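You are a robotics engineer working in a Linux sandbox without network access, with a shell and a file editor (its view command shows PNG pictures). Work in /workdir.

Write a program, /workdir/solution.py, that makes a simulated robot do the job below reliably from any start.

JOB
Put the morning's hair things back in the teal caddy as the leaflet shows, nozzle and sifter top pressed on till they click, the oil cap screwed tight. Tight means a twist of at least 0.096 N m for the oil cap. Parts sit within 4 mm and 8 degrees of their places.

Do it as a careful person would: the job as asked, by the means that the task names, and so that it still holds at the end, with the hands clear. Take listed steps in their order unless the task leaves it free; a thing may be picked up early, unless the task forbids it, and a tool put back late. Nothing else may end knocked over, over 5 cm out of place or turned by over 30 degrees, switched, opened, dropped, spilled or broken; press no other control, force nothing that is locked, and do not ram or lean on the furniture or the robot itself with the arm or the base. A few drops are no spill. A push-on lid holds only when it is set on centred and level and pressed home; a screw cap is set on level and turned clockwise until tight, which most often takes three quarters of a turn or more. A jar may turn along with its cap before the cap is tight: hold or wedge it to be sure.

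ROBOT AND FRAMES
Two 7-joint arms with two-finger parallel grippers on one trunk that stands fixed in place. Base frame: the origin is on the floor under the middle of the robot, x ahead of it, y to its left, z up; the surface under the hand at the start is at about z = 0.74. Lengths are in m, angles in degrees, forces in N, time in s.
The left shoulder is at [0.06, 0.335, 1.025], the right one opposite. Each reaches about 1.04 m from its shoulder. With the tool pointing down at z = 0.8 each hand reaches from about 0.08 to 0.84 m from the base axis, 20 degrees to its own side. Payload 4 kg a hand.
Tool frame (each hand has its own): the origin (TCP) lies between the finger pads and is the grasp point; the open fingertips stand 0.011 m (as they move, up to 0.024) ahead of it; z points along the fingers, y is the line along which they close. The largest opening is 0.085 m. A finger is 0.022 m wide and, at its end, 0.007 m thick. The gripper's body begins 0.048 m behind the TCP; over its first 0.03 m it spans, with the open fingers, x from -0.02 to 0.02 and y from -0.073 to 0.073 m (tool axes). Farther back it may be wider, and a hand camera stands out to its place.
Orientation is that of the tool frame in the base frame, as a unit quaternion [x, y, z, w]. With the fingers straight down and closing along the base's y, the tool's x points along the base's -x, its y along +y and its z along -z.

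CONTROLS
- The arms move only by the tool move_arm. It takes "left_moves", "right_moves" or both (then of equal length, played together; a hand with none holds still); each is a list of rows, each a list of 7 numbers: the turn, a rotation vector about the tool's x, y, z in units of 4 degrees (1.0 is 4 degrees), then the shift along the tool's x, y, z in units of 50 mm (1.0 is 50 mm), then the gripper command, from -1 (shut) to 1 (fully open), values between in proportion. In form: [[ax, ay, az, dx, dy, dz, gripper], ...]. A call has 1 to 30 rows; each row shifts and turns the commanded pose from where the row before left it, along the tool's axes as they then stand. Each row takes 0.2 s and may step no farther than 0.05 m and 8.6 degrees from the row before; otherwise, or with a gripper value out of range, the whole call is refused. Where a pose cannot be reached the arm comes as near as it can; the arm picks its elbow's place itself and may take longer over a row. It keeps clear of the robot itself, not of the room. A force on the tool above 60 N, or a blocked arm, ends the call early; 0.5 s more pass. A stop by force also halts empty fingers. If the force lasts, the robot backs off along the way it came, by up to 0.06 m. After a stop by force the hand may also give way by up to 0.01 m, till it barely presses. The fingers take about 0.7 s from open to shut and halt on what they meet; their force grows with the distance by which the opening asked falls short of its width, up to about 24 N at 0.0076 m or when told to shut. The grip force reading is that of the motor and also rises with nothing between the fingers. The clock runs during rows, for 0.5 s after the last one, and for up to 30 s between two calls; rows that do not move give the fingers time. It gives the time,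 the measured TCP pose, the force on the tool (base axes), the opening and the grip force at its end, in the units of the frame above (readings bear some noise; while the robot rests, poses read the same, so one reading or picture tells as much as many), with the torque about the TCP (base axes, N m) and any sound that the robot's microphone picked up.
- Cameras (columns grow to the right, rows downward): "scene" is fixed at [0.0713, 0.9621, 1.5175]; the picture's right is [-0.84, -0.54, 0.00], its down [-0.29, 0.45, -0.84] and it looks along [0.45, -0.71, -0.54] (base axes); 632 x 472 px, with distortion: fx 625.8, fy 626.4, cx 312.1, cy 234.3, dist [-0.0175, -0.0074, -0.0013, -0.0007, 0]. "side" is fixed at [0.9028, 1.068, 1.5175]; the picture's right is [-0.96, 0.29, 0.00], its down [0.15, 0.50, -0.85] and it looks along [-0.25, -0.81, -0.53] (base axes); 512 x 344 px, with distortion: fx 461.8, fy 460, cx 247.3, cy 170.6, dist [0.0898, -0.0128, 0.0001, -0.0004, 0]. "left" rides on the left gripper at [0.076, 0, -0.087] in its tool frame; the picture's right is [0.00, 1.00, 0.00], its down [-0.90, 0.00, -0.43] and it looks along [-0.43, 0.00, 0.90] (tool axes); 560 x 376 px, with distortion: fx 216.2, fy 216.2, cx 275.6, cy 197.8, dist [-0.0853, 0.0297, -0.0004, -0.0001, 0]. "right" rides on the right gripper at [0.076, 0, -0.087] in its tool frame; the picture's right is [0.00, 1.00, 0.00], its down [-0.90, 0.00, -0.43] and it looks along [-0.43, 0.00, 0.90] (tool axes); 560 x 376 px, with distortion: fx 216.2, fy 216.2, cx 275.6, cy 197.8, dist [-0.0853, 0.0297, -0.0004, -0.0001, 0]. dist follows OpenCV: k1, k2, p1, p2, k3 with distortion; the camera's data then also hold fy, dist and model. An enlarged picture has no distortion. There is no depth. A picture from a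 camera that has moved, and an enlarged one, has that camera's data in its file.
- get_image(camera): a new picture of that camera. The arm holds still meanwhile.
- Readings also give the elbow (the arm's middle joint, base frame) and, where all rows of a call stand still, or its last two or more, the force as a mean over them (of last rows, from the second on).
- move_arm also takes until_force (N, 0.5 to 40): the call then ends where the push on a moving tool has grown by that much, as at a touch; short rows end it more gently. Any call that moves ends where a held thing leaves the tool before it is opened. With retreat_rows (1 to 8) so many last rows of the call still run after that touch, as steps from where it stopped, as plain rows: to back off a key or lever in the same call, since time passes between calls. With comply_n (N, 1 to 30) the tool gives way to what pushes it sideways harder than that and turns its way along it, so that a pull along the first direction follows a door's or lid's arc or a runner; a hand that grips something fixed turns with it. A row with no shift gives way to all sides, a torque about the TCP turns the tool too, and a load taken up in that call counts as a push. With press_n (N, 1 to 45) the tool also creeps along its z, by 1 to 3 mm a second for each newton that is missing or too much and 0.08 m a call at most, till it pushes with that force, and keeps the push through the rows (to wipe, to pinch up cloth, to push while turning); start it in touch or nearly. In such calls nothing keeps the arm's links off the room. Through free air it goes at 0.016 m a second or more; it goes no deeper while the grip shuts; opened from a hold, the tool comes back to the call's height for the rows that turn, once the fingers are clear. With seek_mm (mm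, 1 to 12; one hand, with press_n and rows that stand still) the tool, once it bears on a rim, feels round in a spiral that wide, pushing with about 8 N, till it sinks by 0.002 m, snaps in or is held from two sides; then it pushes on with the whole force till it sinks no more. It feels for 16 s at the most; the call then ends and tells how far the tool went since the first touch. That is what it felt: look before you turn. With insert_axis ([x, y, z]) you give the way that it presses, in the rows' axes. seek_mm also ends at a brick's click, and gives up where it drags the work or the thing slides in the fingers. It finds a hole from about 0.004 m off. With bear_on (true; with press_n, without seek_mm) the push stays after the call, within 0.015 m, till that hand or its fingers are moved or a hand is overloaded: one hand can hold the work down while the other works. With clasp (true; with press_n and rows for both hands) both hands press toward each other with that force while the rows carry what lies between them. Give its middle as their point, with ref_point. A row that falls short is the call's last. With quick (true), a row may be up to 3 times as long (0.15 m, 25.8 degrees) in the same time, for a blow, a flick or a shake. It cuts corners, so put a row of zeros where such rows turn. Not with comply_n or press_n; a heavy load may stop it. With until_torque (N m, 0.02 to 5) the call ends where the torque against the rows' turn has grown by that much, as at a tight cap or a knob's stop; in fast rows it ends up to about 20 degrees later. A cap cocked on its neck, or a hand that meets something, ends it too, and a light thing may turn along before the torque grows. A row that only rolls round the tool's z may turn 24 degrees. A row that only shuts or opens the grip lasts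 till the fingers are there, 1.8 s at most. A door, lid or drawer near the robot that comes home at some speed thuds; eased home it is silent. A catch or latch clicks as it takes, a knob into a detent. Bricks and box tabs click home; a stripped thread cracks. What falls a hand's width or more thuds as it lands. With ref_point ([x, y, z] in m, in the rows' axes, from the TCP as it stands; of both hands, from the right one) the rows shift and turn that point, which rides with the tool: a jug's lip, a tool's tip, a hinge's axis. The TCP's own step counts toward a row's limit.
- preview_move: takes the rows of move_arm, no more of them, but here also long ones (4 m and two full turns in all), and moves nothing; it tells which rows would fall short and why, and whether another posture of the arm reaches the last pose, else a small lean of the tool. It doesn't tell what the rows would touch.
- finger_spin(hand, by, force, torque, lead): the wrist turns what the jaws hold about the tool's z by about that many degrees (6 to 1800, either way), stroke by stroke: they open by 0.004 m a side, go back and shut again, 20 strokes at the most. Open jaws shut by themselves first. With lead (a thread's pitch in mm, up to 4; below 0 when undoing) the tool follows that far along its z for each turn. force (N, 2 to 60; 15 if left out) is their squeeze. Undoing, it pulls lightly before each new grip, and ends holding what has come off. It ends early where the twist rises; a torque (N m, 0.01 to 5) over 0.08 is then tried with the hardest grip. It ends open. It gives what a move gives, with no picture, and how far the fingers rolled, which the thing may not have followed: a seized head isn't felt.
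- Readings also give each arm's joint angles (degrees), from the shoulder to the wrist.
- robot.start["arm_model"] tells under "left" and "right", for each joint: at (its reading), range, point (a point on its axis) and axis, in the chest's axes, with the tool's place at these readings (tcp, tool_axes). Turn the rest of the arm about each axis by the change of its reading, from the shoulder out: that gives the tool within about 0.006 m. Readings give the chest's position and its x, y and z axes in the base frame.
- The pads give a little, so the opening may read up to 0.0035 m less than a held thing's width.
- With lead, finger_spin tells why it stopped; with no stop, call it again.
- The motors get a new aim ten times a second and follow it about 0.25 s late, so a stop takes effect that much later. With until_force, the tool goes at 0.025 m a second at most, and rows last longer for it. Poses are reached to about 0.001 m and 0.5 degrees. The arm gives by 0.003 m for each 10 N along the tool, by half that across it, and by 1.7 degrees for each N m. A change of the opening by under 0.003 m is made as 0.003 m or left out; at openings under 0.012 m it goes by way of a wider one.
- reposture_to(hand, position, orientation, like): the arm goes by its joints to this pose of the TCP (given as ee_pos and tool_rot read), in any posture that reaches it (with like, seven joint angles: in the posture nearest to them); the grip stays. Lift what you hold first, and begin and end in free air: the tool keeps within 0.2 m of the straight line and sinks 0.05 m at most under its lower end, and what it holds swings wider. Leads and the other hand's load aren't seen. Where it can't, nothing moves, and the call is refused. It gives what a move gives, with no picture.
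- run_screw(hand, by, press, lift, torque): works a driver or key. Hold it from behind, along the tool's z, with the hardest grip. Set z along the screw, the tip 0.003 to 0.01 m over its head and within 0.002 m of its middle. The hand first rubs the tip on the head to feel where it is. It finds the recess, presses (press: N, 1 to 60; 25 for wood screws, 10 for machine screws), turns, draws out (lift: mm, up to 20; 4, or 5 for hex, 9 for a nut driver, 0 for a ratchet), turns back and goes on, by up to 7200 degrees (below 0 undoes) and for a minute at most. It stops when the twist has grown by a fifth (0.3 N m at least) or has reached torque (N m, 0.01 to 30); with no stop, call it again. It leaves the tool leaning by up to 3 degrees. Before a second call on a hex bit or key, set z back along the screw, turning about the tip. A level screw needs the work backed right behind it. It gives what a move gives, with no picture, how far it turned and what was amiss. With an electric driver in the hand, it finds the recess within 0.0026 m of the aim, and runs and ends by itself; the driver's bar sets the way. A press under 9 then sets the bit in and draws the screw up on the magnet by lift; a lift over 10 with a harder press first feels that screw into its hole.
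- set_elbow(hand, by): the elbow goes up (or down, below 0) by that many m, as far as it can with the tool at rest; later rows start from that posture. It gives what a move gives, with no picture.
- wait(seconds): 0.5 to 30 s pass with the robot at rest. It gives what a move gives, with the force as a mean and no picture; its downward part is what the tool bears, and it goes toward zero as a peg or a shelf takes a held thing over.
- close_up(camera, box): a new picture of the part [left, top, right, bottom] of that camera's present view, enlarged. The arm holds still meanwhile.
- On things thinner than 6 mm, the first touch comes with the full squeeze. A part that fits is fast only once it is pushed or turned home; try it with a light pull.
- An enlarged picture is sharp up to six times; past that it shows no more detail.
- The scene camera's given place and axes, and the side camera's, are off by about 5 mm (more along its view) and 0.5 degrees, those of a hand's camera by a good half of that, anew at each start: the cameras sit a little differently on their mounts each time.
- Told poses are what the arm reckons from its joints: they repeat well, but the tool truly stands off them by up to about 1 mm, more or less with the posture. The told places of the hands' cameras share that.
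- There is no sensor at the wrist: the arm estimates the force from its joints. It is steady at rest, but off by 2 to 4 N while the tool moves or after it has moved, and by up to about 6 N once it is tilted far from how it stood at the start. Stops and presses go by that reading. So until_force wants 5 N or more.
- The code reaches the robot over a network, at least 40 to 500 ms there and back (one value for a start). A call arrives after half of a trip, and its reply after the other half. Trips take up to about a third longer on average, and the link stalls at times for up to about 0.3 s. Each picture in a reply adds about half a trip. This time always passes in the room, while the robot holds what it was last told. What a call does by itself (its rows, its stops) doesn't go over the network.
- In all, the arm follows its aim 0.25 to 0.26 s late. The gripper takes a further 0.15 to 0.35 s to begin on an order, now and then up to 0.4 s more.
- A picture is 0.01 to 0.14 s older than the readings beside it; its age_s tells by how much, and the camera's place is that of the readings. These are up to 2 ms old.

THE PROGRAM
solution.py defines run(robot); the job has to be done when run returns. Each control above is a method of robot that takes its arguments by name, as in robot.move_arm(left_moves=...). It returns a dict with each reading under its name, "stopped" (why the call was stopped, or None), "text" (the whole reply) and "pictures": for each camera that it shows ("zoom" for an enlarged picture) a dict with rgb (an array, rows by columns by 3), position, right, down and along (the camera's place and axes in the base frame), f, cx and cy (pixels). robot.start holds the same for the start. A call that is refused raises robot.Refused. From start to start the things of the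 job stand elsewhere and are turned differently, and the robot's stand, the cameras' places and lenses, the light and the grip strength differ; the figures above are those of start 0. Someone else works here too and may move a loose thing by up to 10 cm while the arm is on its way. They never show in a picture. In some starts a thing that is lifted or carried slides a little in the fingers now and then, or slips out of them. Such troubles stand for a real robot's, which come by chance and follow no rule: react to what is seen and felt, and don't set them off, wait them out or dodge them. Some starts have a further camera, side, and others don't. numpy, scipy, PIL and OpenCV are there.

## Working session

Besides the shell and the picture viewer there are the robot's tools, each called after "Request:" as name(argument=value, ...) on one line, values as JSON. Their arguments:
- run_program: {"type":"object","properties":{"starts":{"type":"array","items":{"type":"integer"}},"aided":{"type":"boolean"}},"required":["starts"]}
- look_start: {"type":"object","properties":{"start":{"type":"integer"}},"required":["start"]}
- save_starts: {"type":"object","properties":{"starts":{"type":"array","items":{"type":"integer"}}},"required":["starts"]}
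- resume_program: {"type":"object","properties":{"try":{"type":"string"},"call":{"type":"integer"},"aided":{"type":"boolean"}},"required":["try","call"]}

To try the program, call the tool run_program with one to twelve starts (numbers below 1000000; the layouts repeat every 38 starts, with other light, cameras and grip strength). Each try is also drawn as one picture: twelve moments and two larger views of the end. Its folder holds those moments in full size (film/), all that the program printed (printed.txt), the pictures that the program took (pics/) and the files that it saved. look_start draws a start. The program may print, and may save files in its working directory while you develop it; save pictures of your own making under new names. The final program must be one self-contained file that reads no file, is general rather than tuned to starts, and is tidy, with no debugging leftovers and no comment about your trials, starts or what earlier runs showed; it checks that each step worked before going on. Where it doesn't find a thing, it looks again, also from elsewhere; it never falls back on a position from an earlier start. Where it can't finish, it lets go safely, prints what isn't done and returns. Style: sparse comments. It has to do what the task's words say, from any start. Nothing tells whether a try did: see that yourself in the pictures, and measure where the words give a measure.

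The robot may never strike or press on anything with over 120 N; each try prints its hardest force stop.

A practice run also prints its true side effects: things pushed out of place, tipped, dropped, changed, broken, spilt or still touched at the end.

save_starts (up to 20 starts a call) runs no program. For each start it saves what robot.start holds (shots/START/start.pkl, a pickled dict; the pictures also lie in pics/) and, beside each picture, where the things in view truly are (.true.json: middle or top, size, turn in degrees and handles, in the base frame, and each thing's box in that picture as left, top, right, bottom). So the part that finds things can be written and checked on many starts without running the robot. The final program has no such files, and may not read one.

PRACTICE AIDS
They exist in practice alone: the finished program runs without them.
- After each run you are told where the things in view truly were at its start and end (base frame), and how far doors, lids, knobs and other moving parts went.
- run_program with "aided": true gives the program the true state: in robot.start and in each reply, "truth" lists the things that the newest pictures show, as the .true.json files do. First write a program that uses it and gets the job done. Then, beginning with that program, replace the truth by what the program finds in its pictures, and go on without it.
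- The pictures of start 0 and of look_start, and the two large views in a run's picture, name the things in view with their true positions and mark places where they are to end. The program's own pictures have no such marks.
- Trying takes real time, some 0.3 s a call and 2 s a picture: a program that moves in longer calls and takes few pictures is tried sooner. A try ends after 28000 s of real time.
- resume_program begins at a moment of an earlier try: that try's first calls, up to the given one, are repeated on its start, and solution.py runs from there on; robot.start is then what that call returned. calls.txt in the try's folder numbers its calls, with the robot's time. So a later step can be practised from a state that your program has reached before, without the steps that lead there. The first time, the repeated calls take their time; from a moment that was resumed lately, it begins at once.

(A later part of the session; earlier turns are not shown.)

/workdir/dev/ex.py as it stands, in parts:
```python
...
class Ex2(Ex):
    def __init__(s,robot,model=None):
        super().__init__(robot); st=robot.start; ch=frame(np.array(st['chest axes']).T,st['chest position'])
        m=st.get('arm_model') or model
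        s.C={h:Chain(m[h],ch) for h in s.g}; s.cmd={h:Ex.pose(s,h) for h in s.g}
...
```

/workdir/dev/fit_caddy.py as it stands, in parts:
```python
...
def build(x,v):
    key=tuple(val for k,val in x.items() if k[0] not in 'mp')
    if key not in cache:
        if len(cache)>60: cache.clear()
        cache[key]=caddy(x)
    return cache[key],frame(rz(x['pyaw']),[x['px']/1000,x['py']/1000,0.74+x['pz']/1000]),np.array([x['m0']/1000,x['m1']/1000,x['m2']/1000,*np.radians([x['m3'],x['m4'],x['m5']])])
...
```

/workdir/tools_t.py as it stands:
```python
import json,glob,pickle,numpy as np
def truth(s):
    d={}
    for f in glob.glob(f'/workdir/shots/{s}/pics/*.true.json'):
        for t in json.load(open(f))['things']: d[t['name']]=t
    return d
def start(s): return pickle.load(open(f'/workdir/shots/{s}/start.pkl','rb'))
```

View /workdir/tmp/a.png

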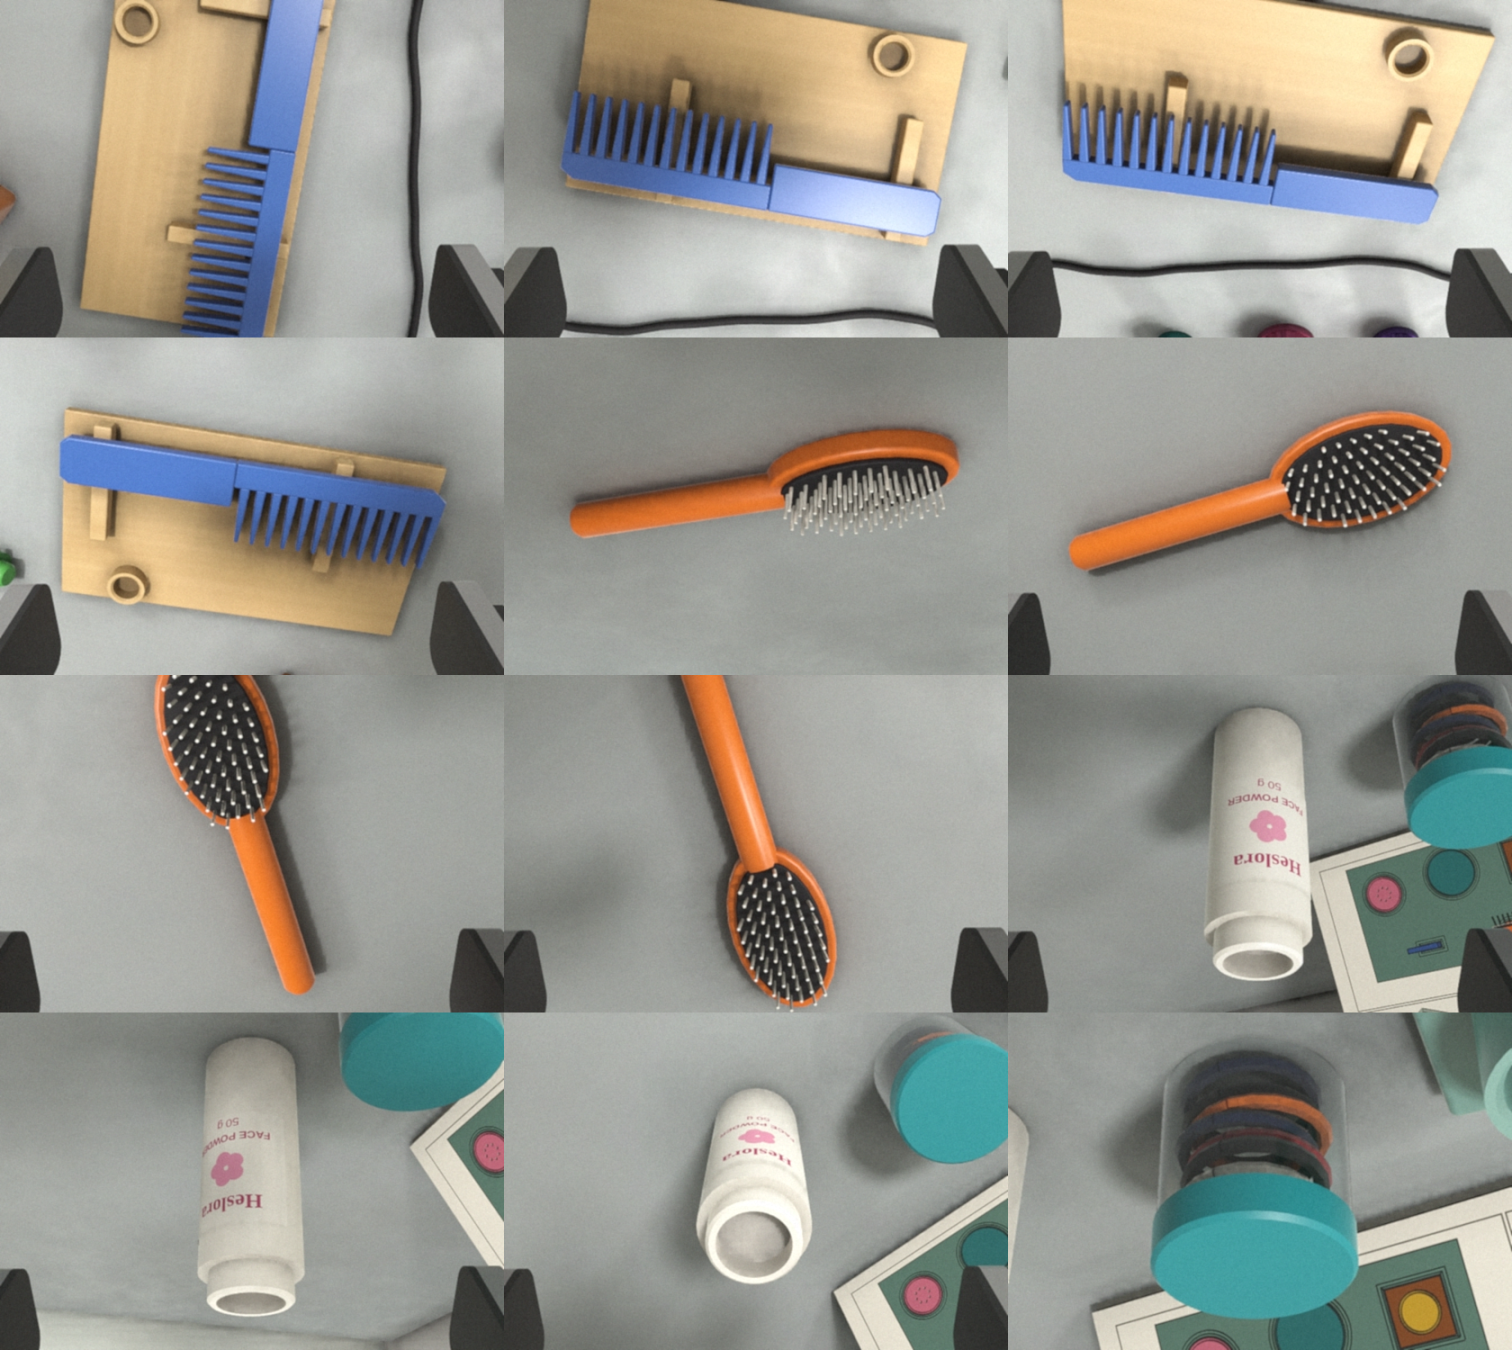

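```bash
cd /workdir && mkdir -p src && cat > src/a_geometry.py <<'EOF'
"""Put the hair things back in the caddy, in the order that the leaflet shows.

Lengths are in millimetres and angles in degrees. A pose is a 4x4 matrix, or a stack of them.
"""
import cv2
import numpy as np
from numpy.linalg import inv, norm
from scipy.ndimage import gaussian_filter1d
from scipy.optimize import least_squares
from scipy.spatial.transform import Rotation

X, Y, Z = range(3)
TABLE = 740


class Trouble(Exception):
    """A step did not go as planned."""


# ---------------------------------------------------------------- poses

def pose(turn=(0, 0, 0), at=(0, 0, 0)):
    turn, at = np.broadcast_arrays(np.asarray(turn, float), np.asarray(at, float))
    T = np.zeros(turn.shape[:-1] + (4, 4))
    T[..., :3, :3] = Rotation.from_rotvec(np.radians(turn).reshape(-1, 3)).as_matrix().reshape(turn.shape + (3,))
    T[..., :3, 3], T[..., 3, 3] = at, 1
    return T


def about(axis, angle):
    return pose(np.multiply.outer(angle, np.eye(3)[axis]))


def along(axis, distance):
    return pose(at=np.multiply.outer(distance, np.eye(3)[axis]))


def from_axes(axes, metres):
    return pose(Rotation.from_matrix(np.transpose(axes)).as_rotvec(degrees=True), 1000 * np.array(metres))


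def apply(T, points):
    return np.asarray(points) @ T[..., :3, :3].swapaxes(-1, -2) + T[..., None, :3, 3]


def turn_of(T):
    return Rotation.from_matrix(T[..., :3, :3]).as_rotvec(degrees=True)


def apart(A, B):
    """Distance and angle between two poses."""
    D = inv(A) @ B
    return norm(D[..., :3, 3], axis=-1), norm(turn_of(D), axis=-1)


def blend(A, B, share):
    D = inv(A) @ B
    return A @ pose(np.multiply.outer(share, turn_of(D)), np.multiply.outer(share, D[:3, 3]))


def angle_between(a, b):
    return np.degrees(np.arctan2(norm(np.cross(a, b), axis=-1), np.sum(a * b, -1)))


def wrap(angle, period=360):
    return (angle + period / 2) % period - period / 2


def grid(*ranges):
    return [values.ravel() for values in np.meshgrid(*ranges, indexing='ij')]


# ---------------------------------------------------------------- shapes

class Part:
    """A closed surface through a stack of rings, with a rounded box around it."""

    def __init__(self, rings, corner=0):
        rings = np.array(rings, float)
        count, n = rings.shape[:2]
        self.points = np.vstack([rings.reshape(-1, 3), rings[0].mean(0), rings[-1].mean(0)])
        i, j, last = np.arange(n), (np.arange(n) + 1) % n, (count - 1) * n
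        faces = [np.c_[j, i, np.full(n, count * n)], np.c_[last + i, last + j, np.full(n, count * n + 1)]]
        for k in range(0, last, n):
            faces += [k + np.c_[i, j, n + j], k + np.c_[i, n + j, n + i]]
        self.faces = np.vstack(faces)
        low, high = self.points.min(0), self.points.max(0)
        self.box = pose(at=(low + high) / 2), (high - low) / 2, corner


def lathe(profile, x=0, y=0):
    a = np.arange(32) * np.pi / 16
    rings = [np.c_[x + r * np.cos(a), y + r * np.sin(a), np.full(32, z)] for r, z in profile]
    return Part(rings, max(r for r, _ in profile))


def block(profile, x=0, y=0, corner=0):
    quarter = np.radians([0, 30, 60, 90] if corner else [0])
    signs = (1, 1), (-1, 1), (-1, -1), (1, -1)
    return Part([[(x + sx * (a - corner) + corner * np.cos(t + k * np.pi / 2),
                   y + sy * (b - corner) + corner * np.sin(t + k * np.pi / 2), z)
                  for k, (sx, sy) in enumerate(signs) for t in quarter] for a, b, z in profile], corner)


def oval(profile, z):
    t = np.arange(32) * np.pi / 16
    return Part([np.c_[a * np.cos(t), np.full(32, y), z - b * np.sin(t)] for a, b, y in profile])


def well(x, y, top, a, b=None, wall=4.5):
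    profile = (wall, 14), (wall, top), (2, top), (0, top - 2), (0, 14)
    if b is None:
        return lathe([(a + out, z) for out, z in profile], x, y)
    return block([(a + out, b + out, z) for out, z in profile], x, y)


def box_distance(points, box):
    centre, half, corner = box
    d = np.abs((points - centre[:3, 3]) @ centre[:3, :3]) - half
    a, b = d[..., 0] + corner, d[..., 1] + corner
    side = np.hypot(np.maximum(a, 0), np.maximum(b, 0)) + np.minimum(np.maximum(a, b), 0) - corner
    return np.hypot(np.maximum(side, 0), np.maximum(d[..., 2], 0)) + np.minimum(np.maximum(side, d[..., 2]), 0)


class Thing:
    """A rigid thing. Its z runs up from its foot when it is in the caddy, where -y is the front.

    parts: what shows clear edges; vague: what does not; colour: hue range and least saturation of
    the parts listed in tinted; rests: the ways in which it can stand or lie; step: the least turn
    about z that changes nothing (0 for a round thing).
    """

    def __init__(self, name, parts, colour, vague=(), tinted=None, rests=('stand',), step=0):
        self.name, self.colour, self.step = name, colour, step
        self.parts = [*parts, *vague]
        self.tinted = [self.parts[k].points for k in tinted or range(len(self.parts))]
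        starts = np.cumsum([0] + [len(part.points) for part in self.parts])
        self.points = np.vstack([part.points for part in self.parts])
        self.faces = np.vstack([part.faces + start for part, start in zip(self.parts, starts)])
        a, b, c = self.points[self.faces.T]
        self.normals = np.cross(b - a, c - a)
        self.normals /= norm(self.normals, axis=1, keepdims=True)
        ends = np.sort(np.vstack([self.faces[:, pair] for pair in ([0, 1], [1, 2], [2, 0])]), 1)
        order = np.lexsort(ends.T).reshape(-1, 2)
        order = order[ends[order[:, 0], 0] < starts[len(parts)]]
        self.edges, self.sides = ends[order[:, 0]], order % len(self.faces)
        self.creased = np.sum(self.normals[self.sides[:, 0]] * self.normals[self.sides[:, 1]], 1) < 0.85
        self.height = self.points[:, Z].max()
        self.middle = along(Z, self.height / 2)
        self.radius = norm(self.points - self.middle[:3, 3], axis=1).max()
        self.rests = [self.resting(way) for way in rests]
        self.base, self.local = None, None

    def resting(self, way):
        """The poses on the table, over all turns, with the middle above the origin."""
        T = about(X, {'stand': 0, 'back': -90, 'face': 90, 'head': 180, 'nose': -110}[way]) @ inv(self.middle)
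        T = along(Z, TABLE - apply(T, self.points)[:, Z].min()) @ T
        span = (self.step or 1) if way in ('stand', 'head') else 360
        return about(Z, np.arange(0, span, 12)) @ T

    @property
    def pose(self):
        return self.local if self.base is None else self.base.pose @ self.local

    @pose.setter
    def pose(self, T):
        self.local = T if self.base is None else inv(self.base.pose) @ T

    @property
    def centre(self):
        return (self.pose @ self.middle)[:3, 3]

    def ride_on(self, base):
        T = self.pose
        self.base = base
        self.pose = T

    def boxes(self):
        T = self.pose
        return [(T @ part.box[0], *part.box[1:]) for part in self.parts]
EOF
cat > src/b_vision.py <<'EOF'


# ---------------------------------------------------------------- vision

class Camera:
    def __init__(self):
        self.mount = np.eye(4)
        self.white = None


class View:
    """One picture. The spheres are those of the robot, whose part of the picture is left out."""

    def __init__(self, picture, camera, spheres):
        self.camera, self.rgb = camera, picture['rgb']
        self.told = from_axes([picture[key] for key in ('right', 'down', 'along')], picture['position'])
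        self.focal = np.array([picture['f'], picture.get('fy', picture['f'])])
        self.principal = np.array([picture['cx'], picture['cy']])
        self.dist = picture.get('dist')
        self.size = np.array(self.rgb.shape[1::-1])
        self.smooth = cv2.GaussianBlur(np.log(self.rgb.astype(np.float32) + 25), (0, 0), 0.8)
        self.clear = self.beside(*spheres)
        self.masks = {}
        if camera.white is None:
            x, y = grid(np.arange(350, 800, 15), np.arange(-450, 450, 15))
            table = self.project(np.c_[x, y, np.full(len(x), TABLE)])
            seen = self.at(self.rgb, table[self.shows(table)]).astype(float) + 1
            camera.white = np.median(seen / seen.mean(1, keepdims=True), 0)

    @property
    def pose(self):
        return self.told @ self.camera.mount

    @property
    def eye(self):
        return self.pose[:3, 3]

    def project(self, points):
        T = self.pose
        local = (points - T[:3, 3]) @ T[:3, :3]
        u = local[..., :2] / np.maximum(local[..., 2:], 1)
        if self.dist is not None:
            k1, k2, p1, p2 = self.dist[:4]
            x, y = u[..., :1], u[..., 1:]
            r2 = np.minimum(x * x + y * y, 3)
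            u = u * (1 + k1 * r2 + k2 * r2 * r2) + np.concatenate(
                [2 * p1 * x * y + p2 * (r2 + 2 * x * x), p1 * (r2 + 2 * y * y) + 2 * p2 * x * y], -1)
        return u * self.focal + self.principal

    def rays(self, pixels):
        u = (np.reshape(pixels, (-1, 2)) - self.principal) / self.focal
        if self.dist is not None:
            u = cv2.undistortPoints(u[:, None], np.eye(3), np.array(self.dist, float))[:, 0]
        rays = np.c_[u, np.ones(len(u))] @ self.pose[:3, :3].T
        return rays / norm(rays, axis=1, keepdims=True)

    def scale(self, point):
        """Pixels per millimetre at a point."""
        return self.focal[0] / max((point - self.eye) @ self.pose[:3, Z], 1)

    def beside(self, centres, radii):
        v, u = np.mgrid[2:self.size[1]:4, 2:self.size[0]:4]
        offsets, radii = centres - self.eye, radii + 2.5
        far = norm(offsets, axis=1)
        keep = far > radii + 15
        limit = np.sqrt(far[keep] ** 2 - radii[keep] ** 2)
        hit = (self.rays(np.dstack([u, v])) @ offsets[keep].T > limit).any(1).reshape(u.shape)
        return cv2.resize(hit.astype(np.float32), tuple(self.size)) < 0.3

    def at(self, image, pixels):
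        u = np.clip(np.round(pixels), 0, self.size - 1).astype(int)
        return image[u[..., 1], u[..., 0]]

    def shows(self, pixels):
        return ((pixels > 3) & (pixels < self.size - 4)).all(-1) & self.at(self.clear, pixels)

    def mask(self, colour, filled=True):
        if (colour, filled) not in self.masks:
            balanced = cv2.GaussianBlur(self.rgb / np.float32(255 * self.camera.white), (0, 0), 0.5)
            hue, saturation, value = cv2.split(cv2.cvtColor(balanced, cv2.COLOR_RGB2HSV))
            low, high, least = colour
            mask = np.uint8(((hue - low) % 360 < high - low) & (saturation > least) & (value > 0.12))
            if filled:
                cv2.drawContours(mask, cv2.findContours(mask, cv2.RETR_EXTERNAL, cv2.CHAIN_APPROX_SIMPLE)[0], -1, 1, -1)
            self.masks[colour, filled] = mask
        return self.masks[colour, filled]

    def hides(self, thing, T, points):
        """Which of the points lie behind the thing when it is at T."""
        eye = apply(inv(T), [self.eye])[0]
        rays = apply(inv(T), points) - eye
        lengths = norm(rays, axis=1, keepdims=True)
        hidden = norm(np.cross(rays / lengths, thing.middle[:3, 3] - eye), axis=1) < thing.radius
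        if hidden.any():
            triangles = thing.points[thing.faces] - eye
            triangles = triangles[np.sum(thing.normals * triangles[:, 0], 1) < -1e-3]
            rays = np.float32(rays * (1 - 0.8 / lengths))[hidden].T
            a, b, c = np.float32(inv(triangles.swapaxes(1, 2))).swapaxes(0, 1) @ rays
            hidden[hidden] = ((a > 1e-4) & (b > 1e-4) & (c > -1e-4) & (a + b + c > 1)).any(0)
        return hidden

    def visible(self, points, things):
        seen = self.shows(self.project(points))
        for thing, T in things:
            seen[seen] = ~self.hides(thing, T, points[seen])
        return seen

    def outline(self, thing, T, others=()):
        """Points of the thing along its visible edges, their pixels, and the edges' normals there."""
        corners = apply(T, thing.points)
        facing = np.sum(thing.normals @ T[:3, :3].T * (corners[thing.faces[:, 0]] - self.eye), 1) < 0
        a, b = facing[thing.sides.T]
        edges = thing.edges[(a != b) | (thing.creased & a)]
        pixels = self.project(corners)
        course = pixels[edges[:, 1]] - pixels[edges[:, 0]]
        lengths = norm(course, axis=1).clip(1e-6, 1500)
        total = np.cumsum(lengths)
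        spots = np.arange(0.5, total[-1], np.clip(total[-1] / 600, 1.5, 8))
        k = np.searchsorted(total, spots)
        share = ((total[k] - spots) / lengths[k])[:, None]
        points = thing.points[edges[k, 0]] * share + thing.points[edges[k, 1]] * (1 - share)
        seen = self.visible(apply(T, points), [(thing, T), *others])
        points, course = points[seen], course[k[seen]]
        return points, self.project(apply(T, points)), course[:, ::-1] * [1, -1] / norm(course, axis=1, keepdims=True)

    def contrast(self, pixels, normals, reach, step):
        """Offsets along the normals, and how sharply the picture changes at each."""
        offsets = step * np.arange(-np.ceil(reach / step) - 1, np.ceil(reach / step) + 2)
        levels = 0
        for aside in (-1.5, 0, 1.5):
            line = (pixels + aside * normals[:, ::-1] * [1, -1])[:, None] + offsets[:, None] * normals[:, None]
            levels = levels + cv2.remap(self.smooth, np.float32(line), None, cv2.INTER_CUBIC,
                                        borderMode=cv2.BORDER_REPLICATE) / 3
        return offsets[1:-1], norm(levels[:, 2:] - levels[:, :-2], axis=2) / (2 * step)

    def nearest_edge(self, pixels, normals, reach):
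        offsets, contrast = self.contrast(pixels, normals, reach + 0.5, 0.5)
        before, here, after = contrast[:, :-2], contrast[:, 1:-1], contrast[:, 2:]
        peak = (here > before) & (here >= after) & (here > 0.02)
        best = np.argmax(peak * np.minimum(here, 0.12) * np.exp(-2 * (offsets[1:-1] / reach) ** 2), 1)
        pick = np.arange(len(pixels)), best
        bend = np.minimum(before[pick] - 2 * here[pick] + after[pick], -1e-9)
        return offsets[best + 1] + 0.25 * (before[pick] - after[pick]) / bend, peak[pick]


def edge_match(views, thing, T, others=(), slack=0.35):
    """The share of the thing's edges that the pictures show where they belong."""
    found = []
    for view in views:
        _, pixels, normals = view.outline(thing, T, others)
        if len(pixels) > 8:
            reach = max(1.0, slack * view.scale(T[:3, 3]))
            offset, peak = view.nearest_edge(pixels, normals, reach + 1)
            found.append(np.mean(peak & (np.abs(offset) < reach)))
    return np.mean(found) if found else 0


def fit(views, thing, T, spread, axes=None, others=()):
    """Move the thing from T onto the edges in the pictures.

    spread: how far off T may be, along and about the given axes (the thing's own if left out).
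    """
    axes = T @ thing.middle if axes is None else axes
    spread, rng, x = np.array(spread, float), np.random.default_rng(0), np.zeros(6)

    def moved(x):
        return axes @ pose(x[..., 3:] * spread[3:], x[..., :3] * spread[:3]) @ inv(axes) @ T

    for search, reach in (1, 0), (0.4, 0), (0, 3), (0, 2), (0, 1.5):
        terms = []
        for view in views:
            points, pixels, normals = view.outline(thing, moved(x), others)
            if len(points) > 8:
                nudged = view.project(apply(moved(x + 0.01 * np.eye(6)), points))
                terms.append((view, pixels, normals, np.sum((nudged - pixels) * normals, 2).T / 0.01))
        if not terms:
            break
        x = x + (search_step(terms, x, search, rng) if search else refine_step(terms, x, reach, axes[:3, 3]))
    return moved(x)


def search_step(terms, x, search, rng):
    """Try many small moves and close in on those that put the most edges on contrast."""
    tables = []
    for view, pixels, normals, slope in terms:
        every = slice(None, None, 1 + len(pixels) // 200)
        reach = np.clip(3 * search * np.percentile(norm(slope, axis=1), 90), 4, 150)
        offsets, contrast = view.contrast(pixels[every], normals[every], reach, 1)
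        strength = contrast / (contrast + 0.05)
        tables.append((strength - gaussian_filter1d(strength, 5), slope[every], len(offsets) // 2))
    trials = search * rng.normal(size=(3000, 6))
    for blur in (1 / 25, 1 / 40, 0, 0):
        score = -0.004 * np.sum((x + trials) ** 2, 1)
        for strength, slope, middle in tables:
            index = np.clip(trials @ slope.T + middle + 0.5, 0, 2 * middle).astype(int)
            strength = gaussian_filter1d(strength, max(0.6, blur * middle))
            score += strength[np.arange(len(slope)), index].mean(1) / len(tables)
        best = trials[np.argsort(-score)[:25]]
        trials = np.vstack([best, np.repeat(best, 40, 0) + search * max(3 * blur, 0.04) * rng.normal(size=(1000, 6))])
    return best[0]


def refine_step(terms, x, reach, place):
    slopes, misses, shares = [], [], []
    for view, pixels, normals, slope in terms:
        noise = max(0.5, 0.15 * view.scale(place))
        offset, found = view.nearest_edge(pixels, normals, 2 * reach * noise)
        slopes.append(slope[found] / noise)
        misses.append(offset[found] / noise)
        shares.append(np.full(found.sum(), min(1, 40 / len(pixels))))
    slope, miss, share = np.vstack(slopes), np.hstack(misses), np.hstack(shares)
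    step = np.zeros(6)
    for _ in range(6):
        weight = share / (1 + ((miss - slope @ step) / (0.6 * reach)) ** 2)
        step = np.linalg.solve(slope.T * weight @ slope + np.eye(6), slope.T @ (weight * miss) - x)
    return step


def evidence(view, thing, T):
    """How well a picture agrees with the thing being at T, and how much that picture counts."""
    hulls = [view.project(apply(T, points)) for points in thing.tinted]
    low, high = np.vstack(hulls).min(0), np.vstack(hulls).max(0)
    scale = view.scale(T[:3, 3])
    if (high < 0).any() or (low > view.size).any() or (high - low > 1.5 * view.size).any():
        return 0, 0
    rim = int(np.clip(6 * scale, 3, 20))
    corner = np.floor(low).astype(int) - rim
    inside = np.zeros(np.ceil(high - corner + rim).astype(int)[::-1], np.uint8)
    for hull in hulls:
        cv2.fillConvexPoly(inside, cv2.convexHull(np.int32(8 * (hull - corner))), 1, shift=3)
    around = cv2.dilate(inside, np.ones((2 * rim + 1,) * 2, np.uint8)) > inside
    (u0, v0), (u1, v1) = np.maximum(corner, 0), np.minimum(corner + inside.shape[::-1], view.size)
    window, part = np.s_[v0:v1, u0:u1], np.s_[v0 - corner[1]:v1 - corner[1], u0 - corner[0]:u1 - corner[0]]
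    clear, area = view.clear[window], inside.sum()
    inside, around = clear & (inside[part] > 0), clear & around[part]
    if inside.sum() < 0.4 * area or not around.any():
        return 0, 0
    weight = (inside.sum() / area) ** 2 * min(scale, 1.5)
    if thing.colour is None:
        return 1.5 * edge_match([view], thing, T, slack=1.0) - 0.3, weight
    mask = view.mask(thing.colour)[window]
    return mask[inside].mean() - mask[around].mean(), weight


def support(views, thing, T):
    scores, weights = np.transpose([evidence(view, thing, T) for view in views])
    return scores @ weights / (weights.sum() + 0.15)


def blobs(view, thing):
    """Pixels at which the middle of the thing's coloured part may be."""
    _, _, stats, centres = cv2.connectedComponentsWithStats(view.mask(thing.colour))
    size = np.ptp(np.vstack(thing.tinted), axis=0).max()
    for area, centre in zip(stats[1:, 4], centres[1:]):
        ray = view.rays(centre)[0]
        if area > 12 and ray[Z] < -0.2:
            scale = view.scale(view.eye + ray * (TABLE + 20 - view.eye[Z]) / ray[Z])
            if 0.04 < area / (size * scale) ** 2 < 2:
                yield centre


def mouths(views, thing):
    """Places where the bright rim of an open mouth shows, for a thing that has no colour."""
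    x, y = np.meshgrid(np.arange(250, 920, 1.5), np.arange(-600, 600, 1.5))
    plane = np.dstack([x, y, np.full_like(x, TABLE + thing.height)])
    radius = 1.5 * np.hypot(*np.mgrid[-14:15, -14:15])
    template = np.float32(np.exp(-((radius - 15.2) / 2.5) ** 2))
    template = (template - template[radius < 21].mean()) * (radius < 21)
    for view in views:
        pixels = view.project(plane)
        flat = cv2.remap(view.smooth.mean(2), np.float32(pixels), None, cv2.INTER_LINEAR)
        match = cv2.matchTemplate(np.pad(flat, 14), np.float32(template), cv2.TM_CCOEFF_NORMED) * view.shows(pixels)
        for _ in range(3):
            row, column = np.unravel_index(match.argmax(), match.shape)
            yield pose(at=plane[row, column] - [0, 0, thing.height])
            cv2.circle(match, (int(column), int(row)), 15, 0, -1)


def guesses(views, thing):
    if thing.colour is None:
        yield from mouths(views, thing)
        return
    for view in views:
        for pixel in blobs(view, thing):
            ray = view.rays(pixel)[0]
            for rests in thing.rests:
                spots = apply(rests, np.vstack(thing.tinted))
                spots = (spots.min(1) + spots.max(1)) / 2
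                poses = pose(at=view.eye + np.outer((spots[:, Z] - view.eye[Z]) / ray[Z], ray) - spots) @ rests
                if on_table(poses[0]):
                    score, k = max((evidence(view, thing, T)[0], k) for k, T in enumerate(poses))
                    if score > 0.15:
                        yield poses[k]


def on_table(T):
    return 200 < T[X, 3] < 980 and abs(T[Y, 3]) < 700


def climb(views, thing, T, steps=(6, 3, 1.5)):
    """Slide and turn a guess on the table while the pictures agree with it better."""
    score = support(views, thing, T)
    turns = thing.step or abs(T[Z, Z]) < 0.9
    for step in steps:
        moves = [along(axis, way * step) for axis in (X, Y) for way in (-1, 1)]
        moves += [about(Z, way * step * 60 / max(thing.radius, 30)) for way in (-1, 1) if turns]
        for move in moves * 2:
            for _ in range(4):
                centre = pose(at=(T @ thing.middle)[:3, 3])
                trial = centre @ move @ inv(centre) @ T
                better = support(views, thing, trial)
                if better <= score:
                    break
                score, T = better, trial
    return score, T


def spot(views, thing, allowed=on_table):
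    """The thing's likeliest pose on the table, and the support for it."""
    ranked = sorted(((support(views, thing, T), T) for T in guesses(views, thing) if allowed(T)),
                    key=lambda pair: -pair[0])
    distinct = []
    for score, T in ranked:
        if score > 0.5 * ranked[0][0] and all(
                apart(T, other)[0] > 25 or angle_between(T[:3, Z], other[:3, Z]) > 30 for other in distinct):
            distinct.append(T)
    return max((climb(views, thing, T) for T in distinct[:3]), key=lambda pair: pair[0], default=(0, None))
EOF
python3 - <<'EOF'
import json
print(open('/workdir/shots/0/pics/000_left.json').read())
import sys; sys.path.insert(0,'/workdir')
from tools_t import *
import numpy as np
print({k:v for k,v in start(0)['pictures']['left'].items() if k!='rgb'})
for s in range(38):
    t=truth(s); l=t.get('caddy leaflet'); 
    names=['hair care caddy','coconut oil bottle','dripper nozzle','oil cap','powder shaker','sifter top','hair band jar','small hairbrush','wooden rest']
    xs=[];ys=[]
    for n in names:
        v=t.get(n)
        if not v: continue
        a=np.radians(v['yaw']); sx,sy=v['size'][0]/2,(v['size'][2] if v['tilt']>45 else v['size'][1])/2
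        if n in names[2:7]: e=f=sx
        else: e=abs(sx*np.cos(a))+abs(sy*np.sin(a)); f=abs(sx*np.sin(a))+abs(sy*np.cos(a))
        xs.append((round(v['centre'][0]+e,3),round(v['centre'][1],2))); ys+=[v['centre'][1]+f,v['centre'][1]-f]
    print(s,max(xs),round(min(ys),3),round(max(ys),3),l and (l['centre'],l['size'],l['yaw']),[ (t[k]['centre'][:2]) for k in t if 'roller' in k][:1])
EOF
```

```text
{"position": [0.4425, 0.1632, 1.1059], "right": [-0.0004, 1.0, -0.0002], "down": [0.9032, 0.0004, 0.4294], "along": [0.4294, 0.0, -0.9032], "f": 216.2, "cx": 275.6, "cy": 197.8, "fy": 216.2, "dist": [-0.0853, 0.0297, -0.0004, -0.0001, 0], "model": "radial", "age_s": 0.048}
{'position': array([0.4425, 0.1632, 1.1059]), 'right': array([-4.e-04,  1.e+00, -2.e-04]), 'down': array([9.032e-01, 4.000e-04, 4.294e-01]), 'along': array([ 0.4294,  0.    , -0.9032]), 'f': 216.2, 'cx': 275.6, 'cy': 197.8, 'fy': 216.2, 'dist': array([-0.0853,  0.0297, -0.0004, -0.0001,  0.    ]), 'model': 'radial', 'age_s': 0.048}
0 (np.float64(0.794), 0.12) -0.384 0.418 None [[0.638, 0.51]]
1 (0.72, 0.17) -0.267 0.507 ([0.871, 0.157, 0.873], [0.42, 0.193, 0.265], -89.0) [[0.538, 0.61]]
2 (np.float64(0.753), 0.16) -0.186 0.501 None [[0.538, 0.61]]
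3 (np.float64(0.754), 0.39) -0.271 0.47 ([0.854, 0.084, 0.873], [0.42, 0.193, 0.265], -88.0) [[0.538, 0.56]]
4 (0.799, 0.12) -0.345 0.368 None [[0.638, 0.51]]
5 (np.float64(0.855), -0.05) -0.342 0.256 None []
6 (np.float64(0.791), 0.04) -0.27 0.434 None []
7 (0.768, -0.08) -0.308 0.31 ([0.913, -0.043, 0.873], [0.42, 0.193, 0.265], -87.0) [[0.588, 0.41]]
8 (np.float64(0.747), 0.2) -0.331 0.408 None [[0.588, 0.51]]
9 (np.float64(0.796), 0.01) -0.424 0.372 None []
10 (np.float64(0.737), 0.02) -0.312 0.399 None []
11 (np.float64(0.77), 0.25) -0.273 0.376 None []
12 (np.float64(0.821), -0.26) -0.299 0.377 None [[0.588, 0.51]]
13 (np.float64(0.76), -0.36) -0.473 0.264 None [[0.538, 0.41]]
14 (np.float64(0.73), -0.0) -0.359 0.306 None []
15 (0.833, -0.15) -0.373 0.41 None []
16 (0.779, 0.07) -0.216 0.458 None [[0.588, 0.56]]
17 (0.767, -0.31) -0.34 0.437 None [[0.538, 0.56]]
18 (0.806, -0.04) -0.487 0.086 None []
19 (np.float64(0.792), -0.03) -0.422 0.318 None []
20 (np.float64(0.841), -0.3) -0.341 0.258 None [[0.638, 0.46]]
21 (np.float64(0.794), -0.19) -0.231 0.434 None [[0.538, 0.56]]
22 (0.782, -0.02) -0.272 0.376 ([0.92, 0.065, 0.873], [0.42, 0.193, 0.265], -90.0) [[0.588, 0.51]]
23 (np.float64(0.752), 0.16) -0.406 0.37 ([0.877, -0.03, 0.873], [0.42, 0.193, 0.265], -90.0) [[0.538, 0.46]]
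24 (np.float64(0.825), 0.11) -0.158 0.487 None [[0.638, 0.61]]
25 (0.812, 0.0) -0.301 0.319 None []
26 (np.float64(0.76), 0.37) -0.388 0.425 ([0.878, 0.13, 0.873], [0.42, 0.193, 0.265], -91.0) [[0.538, 0.51]]
27 (np.float64(0.724), 0.15) -0.329 0.416 ([0.873, 0.008, 0.873], [0.42, 0.193, 0.265], -90.0) [[0.538, 0.51]]
28 (0.835, 0.08) -0.418 0.393 None []
29 (0.798, 0.04) -0.296 0.454 None [[0.588, 0.56]]
30 (0.746, -0.1) -0.294 0.522 None []
31 (0.694, 0.07) -0.221 0.473 None []
32 (np.float64(0.767), 0.38) -0.238 0.464 None [[0.538, 0.56]]
33 (0.717, -0.06) -0.285 0.443 ([0.843, 0.025, 0.873], [0.42, 0.193, 0.265], -92.0) [[0.538, 0.56]]
34 (np.float64(0.834), 0.03) -0.385 0.368 None []
35 (0.799, 0.09) -0.192 0.506 None []
36 (np.float64(0.789), 0.02) -0.432 0.358 None []
37 (0.731, 0.04) -0.206 0.457 None [[0.538, 0.56]]
```

```bash
cd /workdir && ls -la src && wc -l src/*
python3 -c "
from tools_t import *
st=start(0); print([k for k in st]); print(st['text'][:1500])"
```

```text
total 32
drwxr-xr-x  2 agent agent  4096 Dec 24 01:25 .
drwxr-xr-x 10 agent agent  4096 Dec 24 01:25 ..
-rw-r--r--  1 agent agent  6937 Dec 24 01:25 a_geometry.py
-rw-r--r--  1 agent agent 15866 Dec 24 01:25 b_vision.py
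  180 src/a_geometry.py
  327 src/b_vision.py
  507 total
['stopped', 'text', 'time_s', 'left_ee_pos', 'left_tool_rot', 'left_force', 'left_wrist_torque', 'left_opening', 'left_gripper_force', 'left_joint angles', 'left_elbow', 'right_ee_pos', 'right_tool_rot', 'right_force', 'right_wrist_torque', 'right_opening', 'right_gripper_force', 'right_joint angles', 'right_elbow', 'chest position', 'chest axes', 'pictures', 'arm_model']
time_s: 0.0
left_ee_pos: [0.5186, 0.1634, 1.0186]
left_tool_rot: [0.0, 1.0, 0.0, 0.001]
left_force: [0.0, 0.0, 0.0]
left_wrist_torque: [0.0, 0.0, 0.0]
left_opening: 0.0853
left_gripper_force: 0.1
left_joint angles: [3.4, 28.3, -26.9, 77.5, 12.7, 77.1, 149.6]
left_elbow: [0.257, 0.324, 1.3971]
right_ee_pos: [0.4716, -0.2705, 1.0923]
right_tool_rot: [0.0, 1.0, 0.0, 0.001]
right_force: [0.0, 0.0, 0.0]
right_wrist_torque: [0.0, 0.0, 0.0]
right_opening: 0.0853
right_gripper_force: 0.0
right_joint angles: [-35.8, 29.3, -73.3, 80.1, 28.0, 90.6, 145.1]
right_elbow: [0.2169, -0.455, 1.3949]
chest position: [-0.0, 0.0, 1.0246]
chest axes: [[1.0, 0.0004, 0.0], [-0.0004, 1.0, 0.0], [0.0, 0.0, 1.0]]
```

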